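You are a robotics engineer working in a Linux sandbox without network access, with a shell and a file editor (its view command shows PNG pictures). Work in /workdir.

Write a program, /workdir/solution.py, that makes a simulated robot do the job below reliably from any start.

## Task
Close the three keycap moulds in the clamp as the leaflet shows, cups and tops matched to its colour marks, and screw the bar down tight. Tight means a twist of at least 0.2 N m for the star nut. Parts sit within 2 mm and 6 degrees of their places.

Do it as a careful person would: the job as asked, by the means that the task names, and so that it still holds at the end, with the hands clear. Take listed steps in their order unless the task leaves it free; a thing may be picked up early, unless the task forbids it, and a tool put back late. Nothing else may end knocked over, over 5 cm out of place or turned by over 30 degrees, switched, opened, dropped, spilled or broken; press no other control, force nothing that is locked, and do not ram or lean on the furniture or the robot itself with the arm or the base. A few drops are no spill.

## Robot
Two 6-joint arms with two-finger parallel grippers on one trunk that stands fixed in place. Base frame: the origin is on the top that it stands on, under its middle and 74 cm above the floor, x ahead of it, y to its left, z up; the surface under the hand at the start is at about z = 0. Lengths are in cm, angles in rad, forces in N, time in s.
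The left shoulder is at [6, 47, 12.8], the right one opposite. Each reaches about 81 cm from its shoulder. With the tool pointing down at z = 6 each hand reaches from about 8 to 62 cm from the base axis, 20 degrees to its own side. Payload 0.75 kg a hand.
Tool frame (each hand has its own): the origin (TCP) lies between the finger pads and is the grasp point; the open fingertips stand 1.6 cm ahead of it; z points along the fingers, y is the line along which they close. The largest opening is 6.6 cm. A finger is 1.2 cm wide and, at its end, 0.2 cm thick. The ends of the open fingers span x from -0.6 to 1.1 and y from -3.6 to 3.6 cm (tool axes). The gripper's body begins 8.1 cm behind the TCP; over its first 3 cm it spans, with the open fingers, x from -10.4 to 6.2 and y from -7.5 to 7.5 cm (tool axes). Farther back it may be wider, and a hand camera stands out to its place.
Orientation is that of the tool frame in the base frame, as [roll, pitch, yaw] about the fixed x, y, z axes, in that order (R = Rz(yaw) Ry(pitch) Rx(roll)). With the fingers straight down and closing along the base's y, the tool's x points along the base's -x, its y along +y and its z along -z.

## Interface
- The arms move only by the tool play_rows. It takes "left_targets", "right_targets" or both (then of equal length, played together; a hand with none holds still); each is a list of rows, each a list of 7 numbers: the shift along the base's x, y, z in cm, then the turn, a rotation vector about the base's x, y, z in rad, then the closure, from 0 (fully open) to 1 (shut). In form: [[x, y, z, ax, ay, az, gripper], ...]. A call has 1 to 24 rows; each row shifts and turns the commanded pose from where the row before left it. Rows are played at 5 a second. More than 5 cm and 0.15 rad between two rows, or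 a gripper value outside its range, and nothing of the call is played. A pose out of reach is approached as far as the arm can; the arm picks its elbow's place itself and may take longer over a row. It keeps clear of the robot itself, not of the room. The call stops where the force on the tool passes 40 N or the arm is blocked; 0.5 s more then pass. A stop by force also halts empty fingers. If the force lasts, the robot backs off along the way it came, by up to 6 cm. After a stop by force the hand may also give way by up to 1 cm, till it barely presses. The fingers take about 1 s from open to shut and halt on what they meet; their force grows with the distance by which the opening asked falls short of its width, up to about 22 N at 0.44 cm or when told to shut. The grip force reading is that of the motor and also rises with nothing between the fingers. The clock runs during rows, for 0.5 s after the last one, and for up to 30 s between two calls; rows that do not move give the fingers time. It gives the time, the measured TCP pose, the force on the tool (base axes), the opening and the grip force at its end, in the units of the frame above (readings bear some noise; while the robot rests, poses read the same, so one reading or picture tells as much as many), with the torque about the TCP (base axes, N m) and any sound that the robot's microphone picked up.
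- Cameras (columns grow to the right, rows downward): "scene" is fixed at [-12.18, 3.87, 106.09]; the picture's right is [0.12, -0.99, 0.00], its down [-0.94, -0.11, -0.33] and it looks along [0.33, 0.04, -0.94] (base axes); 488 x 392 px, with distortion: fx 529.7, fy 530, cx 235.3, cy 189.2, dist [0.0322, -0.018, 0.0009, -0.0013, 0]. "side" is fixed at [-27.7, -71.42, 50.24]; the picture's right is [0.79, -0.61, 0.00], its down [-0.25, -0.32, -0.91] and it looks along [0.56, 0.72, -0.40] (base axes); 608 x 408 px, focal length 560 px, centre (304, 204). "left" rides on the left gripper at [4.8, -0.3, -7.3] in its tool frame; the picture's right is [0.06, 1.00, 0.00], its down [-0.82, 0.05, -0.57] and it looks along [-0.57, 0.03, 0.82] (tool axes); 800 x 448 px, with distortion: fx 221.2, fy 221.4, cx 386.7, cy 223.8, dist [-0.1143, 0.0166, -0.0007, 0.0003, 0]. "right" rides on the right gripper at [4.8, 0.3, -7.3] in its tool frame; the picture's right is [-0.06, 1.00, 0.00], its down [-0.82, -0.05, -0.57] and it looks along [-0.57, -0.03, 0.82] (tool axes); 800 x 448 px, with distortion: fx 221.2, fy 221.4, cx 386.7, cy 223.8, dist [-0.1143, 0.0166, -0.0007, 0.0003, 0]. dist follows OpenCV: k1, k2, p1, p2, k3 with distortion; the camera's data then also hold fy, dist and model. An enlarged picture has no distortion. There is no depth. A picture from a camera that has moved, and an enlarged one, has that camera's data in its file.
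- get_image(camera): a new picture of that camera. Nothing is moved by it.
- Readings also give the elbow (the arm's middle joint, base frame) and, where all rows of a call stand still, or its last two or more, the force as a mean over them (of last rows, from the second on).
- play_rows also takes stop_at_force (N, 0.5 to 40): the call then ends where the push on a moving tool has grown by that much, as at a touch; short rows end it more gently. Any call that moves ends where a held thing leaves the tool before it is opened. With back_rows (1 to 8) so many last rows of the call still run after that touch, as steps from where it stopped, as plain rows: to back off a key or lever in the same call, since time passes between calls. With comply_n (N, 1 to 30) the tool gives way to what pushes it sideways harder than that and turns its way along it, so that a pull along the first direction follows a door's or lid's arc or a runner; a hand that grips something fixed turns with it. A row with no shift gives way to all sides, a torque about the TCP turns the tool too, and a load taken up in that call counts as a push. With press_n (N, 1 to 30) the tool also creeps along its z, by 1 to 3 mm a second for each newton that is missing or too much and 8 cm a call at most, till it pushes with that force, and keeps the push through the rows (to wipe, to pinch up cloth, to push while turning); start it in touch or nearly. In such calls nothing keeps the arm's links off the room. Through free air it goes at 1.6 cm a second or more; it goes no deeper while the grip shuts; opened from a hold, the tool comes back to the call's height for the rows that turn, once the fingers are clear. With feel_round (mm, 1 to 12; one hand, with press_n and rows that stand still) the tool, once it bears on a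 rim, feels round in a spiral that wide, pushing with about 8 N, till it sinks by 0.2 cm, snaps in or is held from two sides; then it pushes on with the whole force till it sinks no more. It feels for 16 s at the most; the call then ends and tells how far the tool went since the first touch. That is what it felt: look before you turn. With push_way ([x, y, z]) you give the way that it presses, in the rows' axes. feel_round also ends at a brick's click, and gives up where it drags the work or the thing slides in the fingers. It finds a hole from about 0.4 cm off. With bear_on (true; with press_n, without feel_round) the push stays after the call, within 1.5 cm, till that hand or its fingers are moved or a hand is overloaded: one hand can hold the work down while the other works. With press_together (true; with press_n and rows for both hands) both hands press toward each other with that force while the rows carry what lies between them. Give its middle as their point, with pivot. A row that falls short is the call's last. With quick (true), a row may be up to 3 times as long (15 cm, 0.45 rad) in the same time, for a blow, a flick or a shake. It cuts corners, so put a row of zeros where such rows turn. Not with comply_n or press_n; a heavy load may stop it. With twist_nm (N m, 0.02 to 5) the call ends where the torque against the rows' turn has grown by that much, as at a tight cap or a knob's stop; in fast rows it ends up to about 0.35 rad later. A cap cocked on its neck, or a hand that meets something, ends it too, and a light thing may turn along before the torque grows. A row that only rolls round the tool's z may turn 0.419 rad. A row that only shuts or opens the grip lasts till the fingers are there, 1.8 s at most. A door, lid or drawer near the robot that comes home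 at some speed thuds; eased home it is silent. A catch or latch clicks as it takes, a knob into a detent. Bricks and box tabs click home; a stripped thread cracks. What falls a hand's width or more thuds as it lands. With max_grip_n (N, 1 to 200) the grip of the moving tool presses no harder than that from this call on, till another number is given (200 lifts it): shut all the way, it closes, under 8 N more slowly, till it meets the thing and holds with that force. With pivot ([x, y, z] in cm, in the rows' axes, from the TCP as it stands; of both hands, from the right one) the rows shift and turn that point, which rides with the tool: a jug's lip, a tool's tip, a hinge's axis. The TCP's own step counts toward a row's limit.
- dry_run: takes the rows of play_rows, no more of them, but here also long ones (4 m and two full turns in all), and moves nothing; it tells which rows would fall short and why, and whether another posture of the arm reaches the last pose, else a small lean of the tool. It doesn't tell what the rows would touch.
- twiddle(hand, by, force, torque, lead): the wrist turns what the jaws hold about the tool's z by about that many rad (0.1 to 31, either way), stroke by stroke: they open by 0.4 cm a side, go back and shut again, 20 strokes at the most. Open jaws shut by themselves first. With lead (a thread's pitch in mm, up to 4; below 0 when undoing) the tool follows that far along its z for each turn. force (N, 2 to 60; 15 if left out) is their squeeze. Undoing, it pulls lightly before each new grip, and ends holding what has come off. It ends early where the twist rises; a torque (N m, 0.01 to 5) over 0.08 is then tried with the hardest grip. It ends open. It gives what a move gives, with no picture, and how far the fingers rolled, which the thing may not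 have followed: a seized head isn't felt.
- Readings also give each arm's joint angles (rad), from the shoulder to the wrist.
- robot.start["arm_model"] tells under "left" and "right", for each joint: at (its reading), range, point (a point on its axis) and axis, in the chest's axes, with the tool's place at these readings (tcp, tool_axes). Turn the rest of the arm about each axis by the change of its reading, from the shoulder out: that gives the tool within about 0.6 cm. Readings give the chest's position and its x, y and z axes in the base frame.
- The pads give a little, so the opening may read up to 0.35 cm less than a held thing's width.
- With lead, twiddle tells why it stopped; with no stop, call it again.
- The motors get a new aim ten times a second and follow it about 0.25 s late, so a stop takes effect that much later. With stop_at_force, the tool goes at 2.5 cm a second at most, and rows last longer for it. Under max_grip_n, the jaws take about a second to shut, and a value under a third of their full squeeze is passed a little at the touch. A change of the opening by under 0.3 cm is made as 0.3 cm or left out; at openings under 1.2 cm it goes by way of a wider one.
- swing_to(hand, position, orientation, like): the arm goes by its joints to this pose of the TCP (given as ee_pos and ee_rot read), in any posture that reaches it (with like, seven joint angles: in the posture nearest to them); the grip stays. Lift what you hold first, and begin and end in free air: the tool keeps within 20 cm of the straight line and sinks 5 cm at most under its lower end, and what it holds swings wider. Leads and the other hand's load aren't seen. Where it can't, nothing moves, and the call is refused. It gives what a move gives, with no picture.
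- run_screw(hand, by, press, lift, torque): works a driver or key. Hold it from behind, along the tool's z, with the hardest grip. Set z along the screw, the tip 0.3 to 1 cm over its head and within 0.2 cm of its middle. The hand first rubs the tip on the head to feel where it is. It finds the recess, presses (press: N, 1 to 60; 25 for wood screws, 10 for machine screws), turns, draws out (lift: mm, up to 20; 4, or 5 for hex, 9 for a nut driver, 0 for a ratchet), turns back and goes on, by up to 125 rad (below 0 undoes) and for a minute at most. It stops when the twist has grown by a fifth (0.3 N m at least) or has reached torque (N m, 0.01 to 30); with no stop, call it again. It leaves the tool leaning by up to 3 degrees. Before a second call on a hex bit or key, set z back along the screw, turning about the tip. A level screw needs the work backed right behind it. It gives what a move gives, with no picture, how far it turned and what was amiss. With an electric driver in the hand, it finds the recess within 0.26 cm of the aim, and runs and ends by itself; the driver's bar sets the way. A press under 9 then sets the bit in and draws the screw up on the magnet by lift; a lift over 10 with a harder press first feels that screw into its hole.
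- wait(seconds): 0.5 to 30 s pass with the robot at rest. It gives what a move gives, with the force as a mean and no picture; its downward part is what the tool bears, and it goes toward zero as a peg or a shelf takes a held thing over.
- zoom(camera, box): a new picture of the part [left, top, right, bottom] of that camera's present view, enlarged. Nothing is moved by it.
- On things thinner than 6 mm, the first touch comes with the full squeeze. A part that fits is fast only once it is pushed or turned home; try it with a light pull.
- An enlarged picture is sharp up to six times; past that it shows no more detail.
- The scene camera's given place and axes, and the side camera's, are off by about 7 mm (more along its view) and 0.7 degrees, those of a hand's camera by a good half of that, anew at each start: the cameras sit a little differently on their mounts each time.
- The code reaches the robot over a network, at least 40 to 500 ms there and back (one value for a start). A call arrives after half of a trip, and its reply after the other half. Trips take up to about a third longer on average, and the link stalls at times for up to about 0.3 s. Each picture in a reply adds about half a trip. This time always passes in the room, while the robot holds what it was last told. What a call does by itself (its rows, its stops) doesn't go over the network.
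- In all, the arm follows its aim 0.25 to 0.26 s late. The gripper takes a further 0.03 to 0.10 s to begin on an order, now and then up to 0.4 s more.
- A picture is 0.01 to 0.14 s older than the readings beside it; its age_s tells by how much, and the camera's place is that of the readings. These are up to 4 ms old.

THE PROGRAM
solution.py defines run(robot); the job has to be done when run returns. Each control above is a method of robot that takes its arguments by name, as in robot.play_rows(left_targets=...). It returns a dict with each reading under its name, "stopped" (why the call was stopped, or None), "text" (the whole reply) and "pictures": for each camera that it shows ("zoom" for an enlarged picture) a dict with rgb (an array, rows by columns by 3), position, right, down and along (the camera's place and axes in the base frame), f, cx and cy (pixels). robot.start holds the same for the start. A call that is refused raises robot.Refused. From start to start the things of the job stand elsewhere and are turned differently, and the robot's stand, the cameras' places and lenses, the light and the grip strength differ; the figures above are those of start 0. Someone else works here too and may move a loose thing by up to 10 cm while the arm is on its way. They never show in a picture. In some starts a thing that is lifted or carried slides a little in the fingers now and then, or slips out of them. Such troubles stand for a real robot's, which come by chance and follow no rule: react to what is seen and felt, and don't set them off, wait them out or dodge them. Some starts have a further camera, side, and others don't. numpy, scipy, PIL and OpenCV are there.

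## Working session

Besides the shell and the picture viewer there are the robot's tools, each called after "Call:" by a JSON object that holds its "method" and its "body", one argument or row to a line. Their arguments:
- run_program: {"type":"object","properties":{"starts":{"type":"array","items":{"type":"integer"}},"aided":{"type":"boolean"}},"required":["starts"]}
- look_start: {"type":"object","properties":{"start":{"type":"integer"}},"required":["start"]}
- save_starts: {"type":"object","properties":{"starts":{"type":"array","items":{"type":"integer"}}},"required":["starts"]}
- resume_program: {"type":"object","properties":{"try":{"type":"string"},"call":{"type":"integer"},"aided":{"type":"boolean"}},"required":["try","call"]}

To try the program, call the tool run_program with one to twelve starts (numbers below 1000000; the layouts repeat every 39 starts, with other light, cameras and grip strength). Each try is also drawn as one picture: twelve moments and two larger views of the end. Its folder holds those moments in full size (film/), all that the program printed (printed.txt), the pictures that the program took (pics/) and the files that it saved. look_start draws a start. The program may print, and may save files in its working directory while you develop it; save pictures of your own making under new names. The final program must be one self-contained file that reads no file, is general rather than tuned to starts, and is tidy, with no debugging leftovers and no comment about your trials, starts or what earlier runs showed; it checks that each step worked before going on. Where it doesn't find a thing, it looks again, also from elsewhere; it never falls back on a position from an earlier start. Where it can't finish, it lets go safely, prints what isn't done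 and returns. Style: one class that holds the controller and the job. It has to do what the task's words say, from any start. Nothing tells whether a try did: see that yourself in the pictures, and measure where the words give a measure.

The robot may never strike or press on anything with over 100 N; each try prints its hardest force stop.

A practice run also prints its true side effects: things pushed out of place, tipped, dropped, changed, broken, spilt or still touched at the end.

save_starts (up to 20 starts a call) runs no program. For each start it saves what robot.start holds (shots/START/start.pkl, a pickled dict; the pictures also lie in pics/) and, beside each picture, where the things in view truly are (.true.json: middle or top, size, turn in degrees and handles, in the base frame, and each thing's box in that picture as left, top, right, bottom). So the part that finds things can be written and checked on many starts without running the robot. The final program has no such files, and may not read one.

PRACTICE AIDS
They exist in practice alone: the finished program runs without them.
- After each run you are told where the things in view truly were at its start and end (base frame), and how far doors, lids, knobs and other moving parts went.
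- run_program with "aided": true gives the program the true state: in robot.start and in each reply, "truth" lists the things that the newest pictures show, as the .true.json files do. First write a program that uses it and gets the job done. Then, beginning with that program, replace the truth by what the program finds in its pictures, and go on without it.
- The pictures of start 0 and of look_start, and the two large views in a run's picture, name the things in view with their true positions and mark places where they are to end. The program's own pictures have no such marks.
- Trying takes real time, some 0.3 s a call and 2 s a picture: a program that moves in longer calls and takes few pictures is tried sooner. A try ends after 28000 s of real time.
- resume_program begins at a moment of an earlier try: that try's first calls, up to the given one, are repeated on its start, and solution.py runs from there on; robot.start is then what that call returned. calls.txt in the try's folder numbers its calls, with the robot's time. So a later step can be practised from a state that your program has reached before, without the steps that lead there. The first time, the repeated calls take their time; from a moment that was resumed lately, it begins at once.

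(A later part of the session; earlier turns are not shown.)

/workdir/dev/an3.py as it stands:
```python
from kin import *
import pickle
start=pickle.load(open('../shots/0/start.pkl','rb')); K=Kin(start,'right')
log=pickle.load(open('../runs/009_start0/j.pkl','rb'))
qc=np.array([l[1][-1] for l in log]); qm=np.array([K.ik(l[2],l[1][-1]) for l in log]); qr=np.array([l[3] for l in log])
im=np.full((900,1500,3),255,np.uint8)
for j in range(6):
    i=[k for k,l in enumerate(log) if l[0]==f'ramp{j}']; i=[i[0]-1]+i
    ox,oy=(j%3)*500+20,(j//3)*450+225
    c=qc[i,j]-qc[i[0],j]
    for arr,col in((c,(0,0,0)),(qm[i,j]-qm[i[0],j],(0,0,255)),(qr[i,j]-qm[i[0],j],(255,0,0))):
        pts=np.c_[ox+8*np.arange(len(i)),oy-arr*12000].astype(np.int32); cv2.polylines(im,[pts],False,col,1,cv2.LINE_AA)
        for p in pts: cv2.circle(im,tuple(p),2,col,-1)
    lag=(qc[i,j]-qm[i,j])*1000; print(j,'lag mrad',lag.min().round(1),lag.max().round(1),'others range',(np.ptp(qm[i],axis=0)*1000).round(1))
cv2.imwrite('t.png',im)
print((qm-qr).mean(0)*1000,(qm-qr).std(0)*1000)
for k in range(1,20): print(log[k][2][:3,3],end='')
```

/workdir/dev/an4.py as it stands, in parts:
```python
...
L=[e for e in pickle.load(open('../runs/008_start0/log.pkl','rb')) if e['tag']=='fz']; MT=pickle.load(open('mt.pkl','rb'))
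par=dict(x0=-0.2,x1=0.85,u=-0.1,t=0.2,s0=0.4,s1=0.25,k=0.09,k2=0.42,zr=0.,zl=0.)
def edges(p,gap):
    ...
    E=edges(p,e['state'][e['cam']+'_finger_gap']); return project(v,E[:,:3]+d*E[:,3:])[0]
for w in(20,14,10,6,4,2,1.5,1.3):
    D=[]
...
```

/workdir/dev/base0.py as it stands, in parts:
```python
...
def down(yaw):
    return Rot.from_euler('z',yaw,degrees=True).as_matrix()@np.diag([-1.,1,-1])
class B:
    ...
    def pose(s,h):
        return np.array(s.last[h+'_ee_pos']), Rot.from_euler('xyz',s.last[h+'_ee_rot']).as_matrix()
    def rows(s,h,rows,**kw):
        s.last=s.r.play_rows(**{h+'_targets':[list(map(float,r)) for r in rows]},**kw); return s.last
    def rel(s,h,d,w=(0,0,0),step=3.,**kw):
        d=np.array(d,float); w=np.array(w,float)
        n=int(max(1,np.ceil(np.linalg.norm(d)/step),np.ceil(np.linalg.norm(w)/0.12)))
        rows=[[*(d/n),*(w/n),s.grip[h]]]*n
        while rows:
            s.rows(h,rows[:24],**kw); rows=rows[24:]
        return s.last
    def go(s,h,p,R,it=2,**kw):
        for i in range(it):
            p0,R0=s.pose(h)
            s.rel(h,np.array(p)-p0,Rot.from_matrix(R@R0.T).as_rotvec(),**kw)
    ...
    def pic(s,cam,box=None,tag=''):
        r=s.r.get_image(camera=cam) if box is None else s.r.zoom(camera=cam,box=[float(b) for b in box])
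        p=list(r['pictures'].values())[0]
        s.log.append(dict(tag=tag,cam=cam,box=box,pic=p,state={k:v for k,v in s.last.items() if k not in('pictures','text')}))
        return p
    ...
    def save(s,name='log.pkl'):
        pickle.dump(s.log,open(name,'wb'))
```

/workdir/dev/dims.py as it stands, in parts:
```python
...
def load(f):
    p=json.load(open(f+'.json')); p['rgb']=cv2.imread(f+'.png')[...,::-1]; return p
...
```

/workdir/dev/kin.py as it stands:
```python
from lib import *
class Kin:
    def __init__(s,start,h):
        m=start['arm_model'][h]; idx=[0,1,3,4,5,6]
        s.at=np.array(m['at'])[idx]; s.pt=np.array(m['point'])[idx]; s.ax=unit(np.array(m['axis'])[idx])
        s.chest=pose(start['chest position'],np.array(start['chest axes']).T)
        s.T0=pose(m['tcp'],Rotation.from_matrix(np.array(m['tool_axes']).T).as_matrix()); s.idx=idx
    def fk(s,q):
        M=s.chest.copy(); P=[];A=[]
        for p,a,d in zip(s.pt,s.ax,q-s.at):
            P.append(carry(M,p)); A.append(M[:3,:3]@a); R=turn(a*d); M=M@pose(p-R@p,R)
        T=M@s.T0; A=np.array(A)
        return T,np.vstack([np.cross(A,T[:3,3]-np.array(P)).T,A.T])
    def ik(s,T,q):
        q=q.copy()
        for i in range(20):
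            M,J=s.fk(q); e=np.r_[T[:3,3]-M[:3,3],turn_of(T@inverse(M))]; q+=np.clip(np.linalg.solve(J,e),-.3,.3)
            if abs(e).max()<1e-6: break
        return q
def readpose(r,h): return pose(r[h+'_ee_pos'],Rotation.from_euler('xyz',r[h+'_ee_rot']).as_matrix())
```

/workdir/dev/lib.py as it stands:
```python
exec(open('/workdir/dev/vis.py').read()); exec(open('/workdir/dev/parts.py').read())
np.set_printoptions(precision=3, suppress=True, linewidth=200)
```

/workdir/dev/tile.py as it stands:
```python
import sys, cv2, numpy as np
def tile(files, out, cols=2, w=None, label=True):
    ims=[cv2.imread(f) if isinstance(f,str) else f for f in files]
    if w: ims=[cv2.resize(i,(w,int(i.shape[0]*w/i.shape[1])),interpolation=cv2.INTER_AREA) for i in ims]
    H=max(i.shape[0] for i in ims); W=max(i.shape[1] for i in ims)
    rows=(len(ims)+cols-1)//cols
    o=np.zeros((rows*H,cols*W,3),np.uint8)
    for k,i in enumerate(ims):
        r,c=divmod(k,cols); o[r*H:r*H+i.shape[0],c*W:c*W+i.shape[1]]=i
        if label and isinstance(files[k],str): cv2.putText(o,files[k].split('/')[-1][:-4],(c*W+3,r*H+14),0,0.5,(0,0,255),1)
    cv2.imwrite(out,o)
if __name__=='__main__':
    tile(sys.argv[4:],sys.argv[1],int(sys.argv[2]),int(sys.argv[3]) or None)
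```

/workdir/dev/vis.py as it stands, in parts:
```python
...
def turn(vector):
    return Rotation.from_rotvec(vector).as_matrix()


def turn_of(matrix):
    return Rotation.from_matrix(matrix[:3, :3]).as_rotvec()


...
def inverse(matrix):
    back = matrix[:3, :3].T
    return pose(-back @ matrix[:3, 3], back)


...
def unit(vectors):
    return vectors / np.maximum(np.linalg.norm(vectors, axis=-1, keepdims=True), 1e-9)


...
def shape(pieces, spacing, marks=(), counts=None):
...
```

View /workdir/dev/t.png

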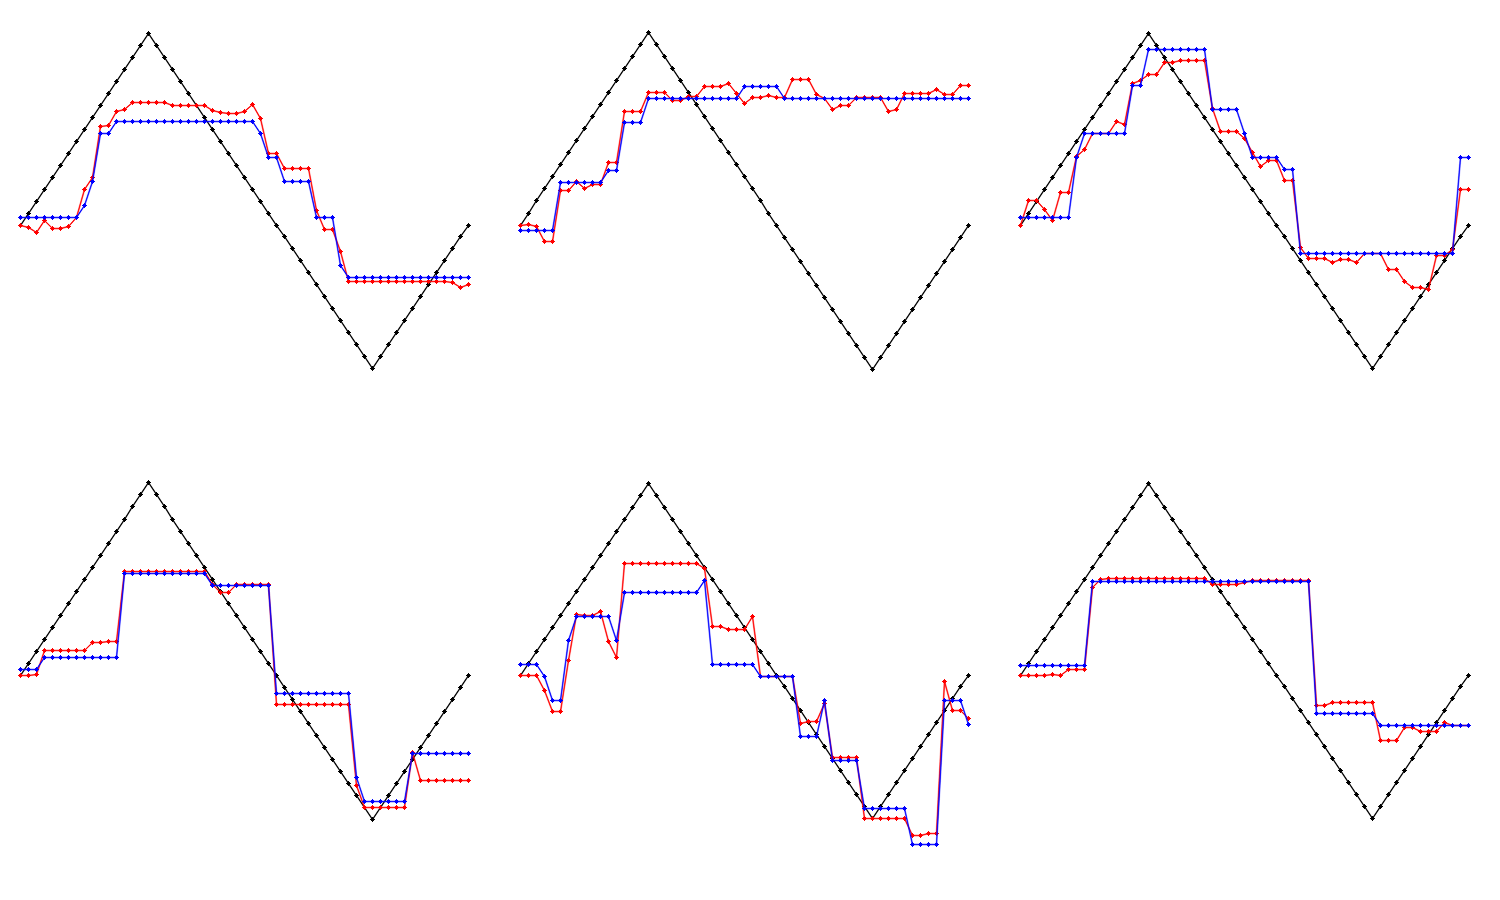

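View /workdir/dev/t2.png

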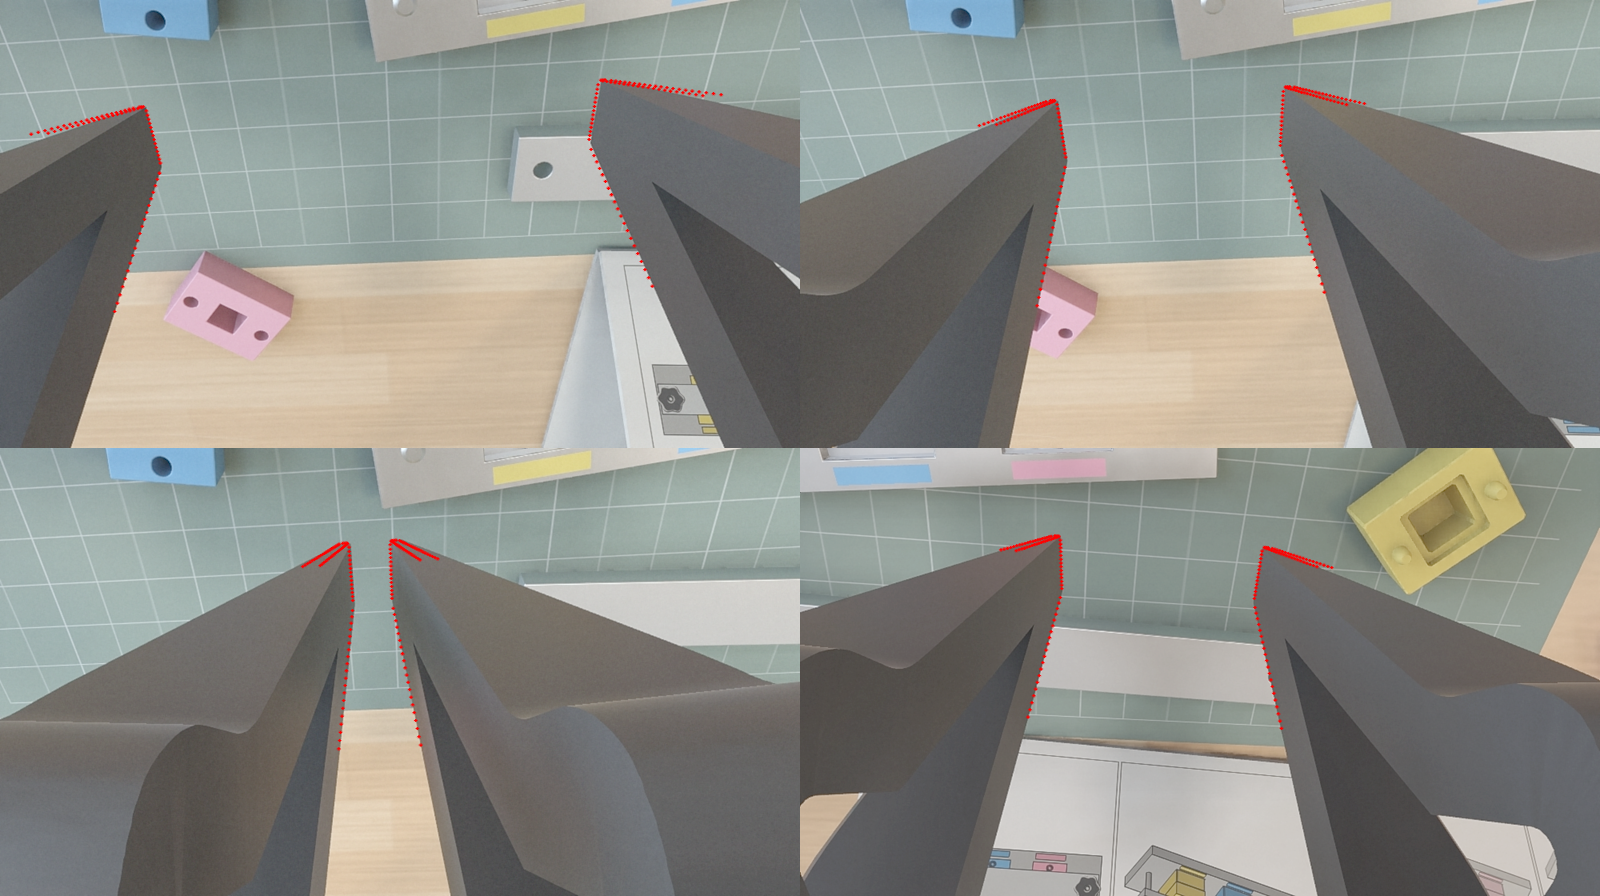

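```bash
cd /workdir; cat dev/base0.py > solution.py; cat >> solution.py <<'E'
sys.path.insert(0,'/workdir/dev')
from kin import *
def run(robot):
    b=B(robot); h='right'; log=[]
    b.rel('left',[0,0,4]); b.go('left',[20,35,22],down(0),it=1)
    b.go(h,[23,-2,12],down(0))
    rad=unit(np.array([17,45,0.])); tan=np.array([-rad[1],rad[0],0]); up=np.array([0,0,1.])
    def path(ps,tag):
        ps=np.array(ps,float); d=np.diff(np.vstack([np.zeros(3),ps]),axis=0)
        r=b.rows(h,[[*x,0,0,0,0] for x in d]); T=readpose(r,h)
        log.append((tag,ps[-1],T,r[h+'_wrist_force'],r[h+'_ft_torque']))
    rng=np.random.default_rng(0)
    def S2(d,ex,n): return [ex*0.5,ex,ex]+[d+ex*(1-(i+1)/n) for i in range(n)]
    def S3(d,a):
        out=[]
        for i in range(22):
            k=a*(1-i/22); ph=i*np.pi/2
            out.append(d+k*(np.cos(ph)*tan+np.sin(ph)*(rad*0.8+up*1.0)))
        return out+[d]
    def S4(d,a):
        return [d+a*(1-i/15)*(-1)**i*(tan+rad*0.8+up) for i in range(16)]
    strat={'fast':lambda d:S2(d,tan*0.9+up*1.5,2),'slow':lambda d:S2(d,tan*0.9+up*1.5,8),'circle':lambda d:S3(d,0.8),'zigzag':lambda d:S4(d,0.9)}
    for name,f in strat.items():
        path(f(np.zeros(3)),'x')
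        for i in range(14):
            d=(rng.normal(size=3)*[0.06,0.06,0]) if i>2 else np.zeros(3)
            path(f(d),name)
    for n in (1,3,8):
        for k in range(3):
            path(S2(up*0.6*(k>0 or n>1),tan*0.9+up*1.5,4),'x'); path([-up*0.6*(i+1)/n for i in range(n)],f'desc{n}')
    path(S2(up*0.6,tan*0.9+up*1.5,4),'x')
    for i in range(12): path([-up*0.1],'mm')
    pickle.dump(log,open('j.pkl','wb'))
E
cd dev; sed -i 's/t=0.2,s0=0.4,s1=0.25,k=0.09,k2=0.42,zr=0.,zl=0./t=0.15,s0=0.36,s1=0.2,k=0.09,k2=0.36,zr=0.13,zl=-1.1/; s/u=-0.1/u=0./; s/H=2.5/H=3.5/; s/for w in(20,14,10,6/for w in(10,10,8,6/' an4.py; python3 an4.py
```

```text
{'x0': -0.157, 'x1': 0.843, 'u': -0.001, 't': 0.18, 's0': 0.351, 's1': 0.191, 'k': 0.098, 'k2': 0.452, 'zr': 0.129, 'zl': -1.087} 0.6334284845930451
```

Call:
{"method": "run_program", "body": {
  "starts": [0]
}}

```text
start 0: the program ran to its end; ended at 279 s after 95 calls; force stops 0; side effects: none; picture: runs/010_start0/film.png
truly, at the start (base frame, cm): mould clamp middle [22.4, 1.2, 3.5], turned -83.0 degrees; mould cup middle [14.8, 19.9, 1.4], turned 65.0 degrees; mould cup middle [25.2, 21.3, 1.4], turned 45.0 degrees; mould cup middle [30.7, 34.8, 1.4], turned 29.0 degrees; stem core middle [8.3, -0.5, 1.2], turned 116.0 degrees; stem core middle [6.0, 11.1, 1.2], turned 48.0 degrees; stem core middle [13.4, -16.3, 1.2], turned 111.0 degrees; mould top middle [13.9, -25.1, 0.8], turned -84.0 degrees; mould top middle [39.1, -17.4, 0.8], turned -39.0 degrees; mould top middle [23.4, -16.9, 0.8], turned -98.0 degrees; pressure bar middle [32.6, 6.7, 0.5], turned -92.0 degrees; star nut middle [12.1, 8.0, 0.7], turned 99.0 degrees; star nut middle [43.6, -30.4, 0.7], turned -6.0 degrees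; mould leaflet middle [47.8, 19.9, 13.3], turned -94.0 degrees; green t-shirt middle [69.6, -30.0, 0.2], its own corners (two of the hem, then the upper outer ends) [[87.9, -16.5, 0.2], [87.8, -43.4, 0.5], [60.9, -50.9, 0.3], [60.9, -9.1, 0.3]], the middle of its top edge [53.6, -30.0, 0.2], 100% lying open; volume knob middle [34.2, 45.1, 0.8], turned -90.0 degrees
truly, at the end (base frame, cm): mould clamp middle [22.4, 1.2, 3.5], turned -83.0 degrees; mould cup middle [14.8, 19.9, 1.4], turned 65.0 degrees; mould cup middle [25.2, 21.3, 1.4], turned 45.0 degrees; mould cup middle [30.7, 34.8, 1.4], turned 29.0 degrees; stem core middle [8.3, -0.5, 1.2], turned 116.0 degrees; stem core middle [6.0, 11.1, 1.2], turned 48.0 degrees; stem core middle [13.4, -16.3, 1.2], turned 111.0 degrees; mould top middle [13.9, -25.1, 0.8], turned -84.0 degrees; mould top middle [39.1, -17.4, 0.8], turned -39.0 degrees; mould top middle [23.4, -16.9, 0.8], turned -98.0 degrees; pressure bar middle [32.6, 6.7, 0.5], turned -92.0 degrees; star nut middle [12.1, 8.0, 0.7], turned 99.0 degrees; star nut middle [43.6, -30.4, 0.7], turned -6.0 degrees; pad switch middle [19.8, 45.1, 0.8], turned -94.0 degrees; pad keycap middle [29.4, 45.1, 0.6], turned -88.0 degrees; pad switch middle [19.8, 49.9, 0.8], turned -86.0 degrees
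```

```bash
cd /workdir/dev; cat > an5.py <<'E'
from kin import *
import pickle,sys
log=pickle.load(open(sys.argv[1],'rb'))
rad=unit(np.array([17,45,0.])); tan=np.array([-rad[1],rad[0],0]); A=np.array([rad,tan,[0,0,1]])
c=np.cumsum([l[1] for l in log],axis=0); m=np.array([l[2][:3,3] for l in log]); e=(m-c)@A.T*10; e-=e[0]
R=np.degrees([turn_of(l[2]@inverse(log[0][2])) for l in log])
for n in dict.fromkeys(l[0] for l in log):
    i=np.array([k for k,l in enumerate(log) if l[0]==n])
    if n=='x': continue
    if n.startswith(('desc','mm')): print(n,((m[i]-m[i-1])@A.T*10).round(1).T.tolist())
    else: print(n,'std mm',e[i].std(0).round(2),'rot',R[i].std(0).round(2),'\n',e[i].round(1).T)
E
python3 an5.py ../runs/010_start0/j.pkl
```

```text
fast std mm [0.43 0.77 0.98] rot [0.11 0.06 0.04] 
 [[ 0.1 -1.2 -0.9  0.  -0.6 -0.3 -0.1  0.4 -0.1  0.3 -0.1 -0.5 -0.1  0.2]
 [ 0.1  0.8  1.2  0.4  1.1  1.  -0.1  2.8  0.5  1.1 -0.3  1.1  1.5 -0.1]
 [-0.2 -2.9 -1.9 -0.6 -2.5  0.5 -0.3 -0.8 -2.2 -1.1 -2.1 -2.4 -1.9 -1.1]]
slow std mm [0.66 1.53 0.91] rot [0.1  0.05 0.  ] 
 [[ 0.6  0.   1.2  0.6  1.1  1.5  1.2  1.2  1.5  2.4  2.   1.8  2.1  2.2]
 [-0.  -0.4 -1.  -1.2 -1.3 -2.3 -2.1 -2.2 -3.1 -4.1 -3.6 -4.4 -4.1 -4.9]
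 [-2.  -2.3 -1.1 -1.8 -2.  -1.7 -1.2 -1.5 -1.  -1.4 -1.9 -2.8 -4.  -3.9]]
circle std mm [0.84 0.85 0.93] rot [0.14 0.06 0.05] 
 [[  0.5   0.3  -0.6   0.2   0.4  -0.3  -1.4  -1.4  -0.9  -0.7  -1.2  -0.9  -2.   -2.2]
 [ -7.3  -7.1  -6.3  -7.1  -6.2  -5.2  -5.3  -6.2  -5.8  -5.5  -5.4  -4.7  -5.   -4.6]
 [ -9.9 -10.7 -11.1 -10.2 -10.2 -11.3 -12.7 -11.1  -9.8  -9.7 -10.7  -8.6  -9.9 -10.8]]
zigzag std mm [0.53 0.63 0.87] rot [0.11 0.05 0.  ] 
 [[ -2.2  -2.4  -1.3  -1.8  -1.4  -2.9  -1.6  -1.5  -1.   -1.9  -1.6  -1.7  -1.6  -0.8]
 [ -4.9  -5.   -4.8  -5.6  -6.2  -5.2  -4.6  -5.4  -5.   -4.6  -6.   -6.7  -5.7  -6.1]
 [-10.7 -12.  -10.4 -10.4 -11.2 -13.3 -12.7 -12.1 -12.6 -12.  -10.8 -11.7 -12.1 -12.2]]
desc1 [[0.1, 0.0, 1.0], [-0.2, -0.3, -0.4], [-3.8, -4.5, -2.2]]
desc3 [[0.7, 0.6, -0.2], [-0.2, -0.1, -0.3], [-2.9, -2.7, -5.0]]
desc8 [[-1.3, 0.0, -1.0], [-0.5, -0.4, -0.7], [-6.2, -4.8, -5.8]]
mm [[-0.1, -0.2, 0.3, -0.6, -0.3, -0.4, 0.0, 0.2, 0.7, 0.3, 0.3, -0.9], [-0.4, -0.1, 0.0, -0.2, 0.1, 0.0, 0.0, 0.1, -0.1, 0.0, 0.0, -0.1], [-1.2, -0.9, -0.3, -1.1, -1.6, -1.8, 0.0, 0.0, 0.0, 0.0, -0.2, -1.9]]
```

```bash
cd /workdir; cat dev/base0.py > solution.py; cat >> solution.py <<'E'
sys.path.insert(0,'/workdir/dev')
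from kin import *
def run(robot):
    b=B(robot); h='right'; K=Kin(robot.start,h); log=[]
    st=dict(q=K.at.copy(),T=K.fk(K.at)[0])
    def jq(qs,tag,still=0):
        rows=[]
        for q in qs:
            T=st['T']; N=K.fk(q)[0]; d=np.round(N[:3,3]-T[:3,3],2); w=np.round(turn_of(N@inverse(T)),3); rows.append([*d,*w,0]); st['T']=pose(T[:3,3]+d,turn(w)@T[:3,:3])
        st['q']=np.array(qs[-1]); r=b.rows(h,rows+[[0]*7]*still)
        log.append((tag,np.array(qs),readpose(r,h),np.array(r[h+'_joint angles'])[K.idx],np.r_[r.get(h+'_mean force',r[h+'_wrist_force']),r[h+'_ft_torque']],r['time']))
    q1=K.ik(pose([23,-8,12],down(0)),K.at)
    jq([K.at+(q1-K.at)*(i+1)/12 for i in range(12)],'go')
    for j,a in ((0,.001),(1,.002),(2,.001),(3,.001),(4,.001),(5,.002)):
        e=np.eye(6)[j]*a
        for sg,n in ((1,18),(-1,30),(1,12)):
            for i in range(n): jq([st['q']+e*sg],f'ramp{j}',5 if j==0 else 0)
    pickle.dump(log,open('j.pkl','wb'))
E
cd dev; sed -i 's/009_start0/011_start0/; s/arr\*12000/arr*(6000 if j in(1,5) else 11000)/' an3.py; sed -i 's/^    for arr,col in((c,(0,0,0)),/    tq=np.array([K.fk(qm[k])[1][:3,j]@log[k][4][:3]\/100+K.fk(qm[k])[1][3:,j]@log[k][4][3:] for k in i]); tq=-(tq-tq.mean())\/tq.std()*0.004\n    for arr,col in((tq,(0,160,0)),(c,(0,0,0)),/; /^for k in range(1,20)/d' an3.py
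```

```text
(no output)
```

Call:
{"method": "run_program", "body": {
  "starts": [0]
}}

```text
start 0: the program ran to its end; ended at 464 s after 361 calls; force stops 0; side effects: none; picture: runs/011_start0/film.png
truly, at the start (base frame, cm): mould clamp middle [22.4, 1.2, 3.5], turned -83.0 degrees; mould cup middle [14.8, 19.9, 1.4], turned 65.0 degrees; mould cup middle [25.2, 21.3, 1.4], turned 45.0 degrees; mould cup middle [30.7, 34.8, 1.4], turned 29.0 degrees; stem core middle [8.3, -0.5, 1.2], turned 116.0 degrees; stem core middle [6.0, 11.1, 1.2], turned 48.0 degrees; stem core middle [13.4, -16.3, 1.2], turned 111.0 degrees; mould top middle [13.9, -25.1, 0.8], turned -84.0 degrees; mould top middle [39.1, -17.4, 0.8], turned -39.0 degrees; mould top middle [23.4, -16.9, 0.8], turned -98.0 degrees; pressure bar middle [32.6, 6.7, 0.5], turned -92.0 degrees; star nut middle [12.1, 8.0, 0.7], turned 99.0 degrees; star nut middle [43.6, -30.4, 0.7], turned -6.0 degrees; mould leaflet middle [47.8, 19.9, 13.3], turned -94.0 degrees; green t-shirt middle [69.6, -30.0, 0.2], its own corners (two of the hem, then the upper outer ends) [[87.9, -16.5, 0.2], [87.8, -43.4, 0.5], [60.9, -50.9, 0.3], [60.9, -9.1, 0.3]], the middle of its top edge [53.6, -30.0, 0.2], 100% lying open; volume knob middle [34.2, 45.1, 0.8], turned -90.0 degrees
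truly, at the end (base frame, cm): mould clamp middle [22.4, 1.2, 3.5], turned -83.0 degrees; mould cup middle [14.8, 19.9, 1.4], turned 65.0 degrees; mould cup middle [25.2, 21.3, 1.4], turned 45.0 degrees; mould cup middle [30.7, 34.8, 1.4], turned 29.0 degrees; stem core middle [8.3, -0.5, 1.2], turned 116.0 degrees; stem core middle [6.0, 11.1, 1.2], turned 48.0 degrees; stem core middle [13.4, -16.3, 1.2], turned 111.0 degrees; mould top middle [13.9, -25.1, 0.8], turned -84.0 degrees; mould top middle [39.1, -17.4, 0.8], turned -39.0 degrees; mould top middle [23.4, -16.9, 0.8], turned -98.0 degrees; pressure bar middle [32.6, 6.7, 0.5], turned -92.0 degrees; star nut middle [12.1, 8.0, 0.7], turned 99.0 degrees; star nut middle [43.6, -30.4, 0.7], turned -6.0 degrees; mould leaflet middle [47.8, 19.9, 13.3], turned -94.0 degrees; volume knob middle [34.2, 45.1, 0.8], turned -90.0 degrees; pad keycap middle [29.4, 45.1, 0.6], turned -88.0 degrees
```

```bash
cd /workdir/dev; python3 an3.py
```

```text
0 lag mrad -11.1 4.3 others range [21.4  2.  17.4  5.5 15.8 12.5]
1 lag mrad -17.8 15.2 others range [ 4.1 33.3  3.5  5.2 14.   4.6]
2 lag mrad -16.1 -1.6 others range [ 1.5  6.5 22.7  4.7 13.7  2.2]
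3 lag mrad 4.9 18.8 others range [ 1.4  2.1  3.8 20.9  8.8  5.2]
4 lag mrad -7.9 9.6 others range [ 2.3  2.   6.8  8.7 33.5  3.4]
5 lag mrad -19.3 2.9 others range [ 1.7  2.4  4.2  5.2 15.4 43.9]
[ 0.34  -0.291 -0.752 -0.152  0.091 -0.065] [0.669 0.642 0.883 0.879 0.999 0.82 ]
```

View /workdir/dev/t.png

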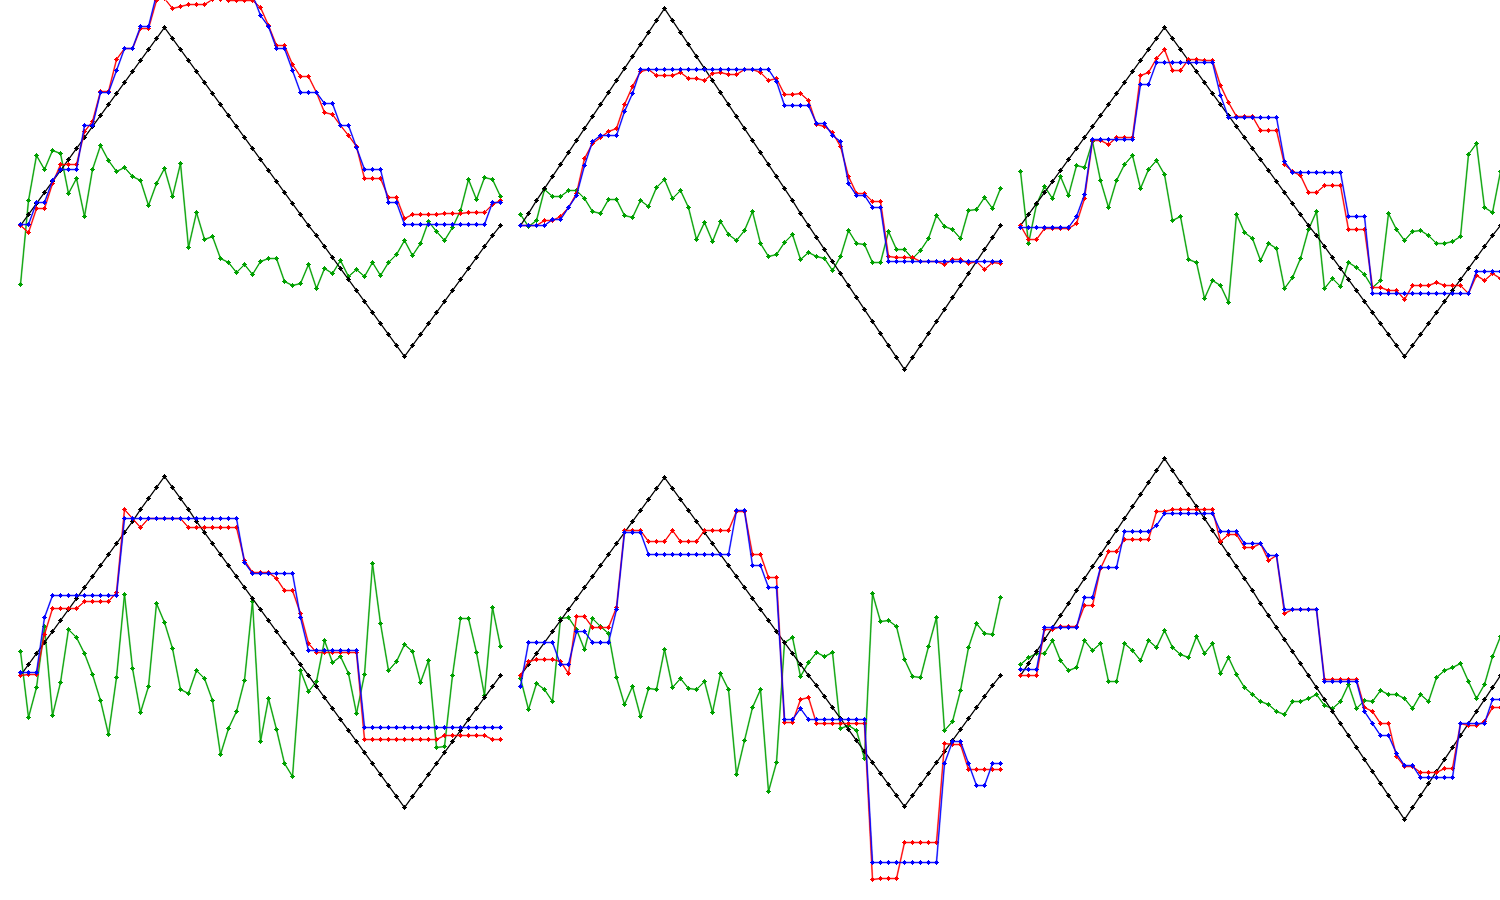

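```bash
cd /workdir; cat dev/base0.py > solution.py; cat >> solution.py <<'E'
def run(robot):
    b=B(robot); t0=time.time()
    for h,s in(('left',1),('right',-1)):
        p,R=b.pose(h); b.go(h,[min(p[0],28),p[1],25],down(0),it=1); b.go(h,[22,s*56,25],down(0),it=1)
        print(h,b.last['stopped'],b.last[h+'_ee_pos'])
        b.pic(h,[250,130,550,298],'fz')
    sc=robot.start['pictures']['scene']; H,W=sc['rgb'].shape[:2]
    b.pic('scene',None,'full')
    A=np.array([sc['right'],sc['down'],sc['along']])
    X=np.array([[x,y,0] for x in np.arange(0,57,4) for y in np.arange(-52,53,4)]); q=(X-sc['position'])@A.T
    uv=sc['f']*q[:,:2]/q[:,2:]+[sc['cx'],sc['cy']]; k=13/(sc['f']/np.median(q[:,2]))
    uv=np.clip(uv,0,[W,H]); lo,hi=uv.min(0),uv.max(0); size=np.array([W,H])/k
    n=np.ceil((hi-lo-4)/(size-4)).astype(int)
    for u in np.linspace(lo[0],hi[0]-size[0],n[0]):
        for v in np.linspace(lo[1],hi[1]-size[1],n[1]):
            if ((uv>[u,v])&(uv<[u,v]+size)).all(1).any(): b.pic('scene',[max(u,0),max(v,0),u+size[0],v+size[1]],'tile')
    for h,s in(('left',1),('right',-1)):
        b.go(h,[22,s*18,24],down(0),it=1); b.pic(h,[0,0,800,448],'hand'); b.pic(h,[150,0,650,280],'hand'); b.go(h,[22,s*50,25],down(0),it=1)
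    print(len(b.log),round(time.time()-t0),time.strftime('%X'))
    b.save()
E
```

```text
(no output)
```

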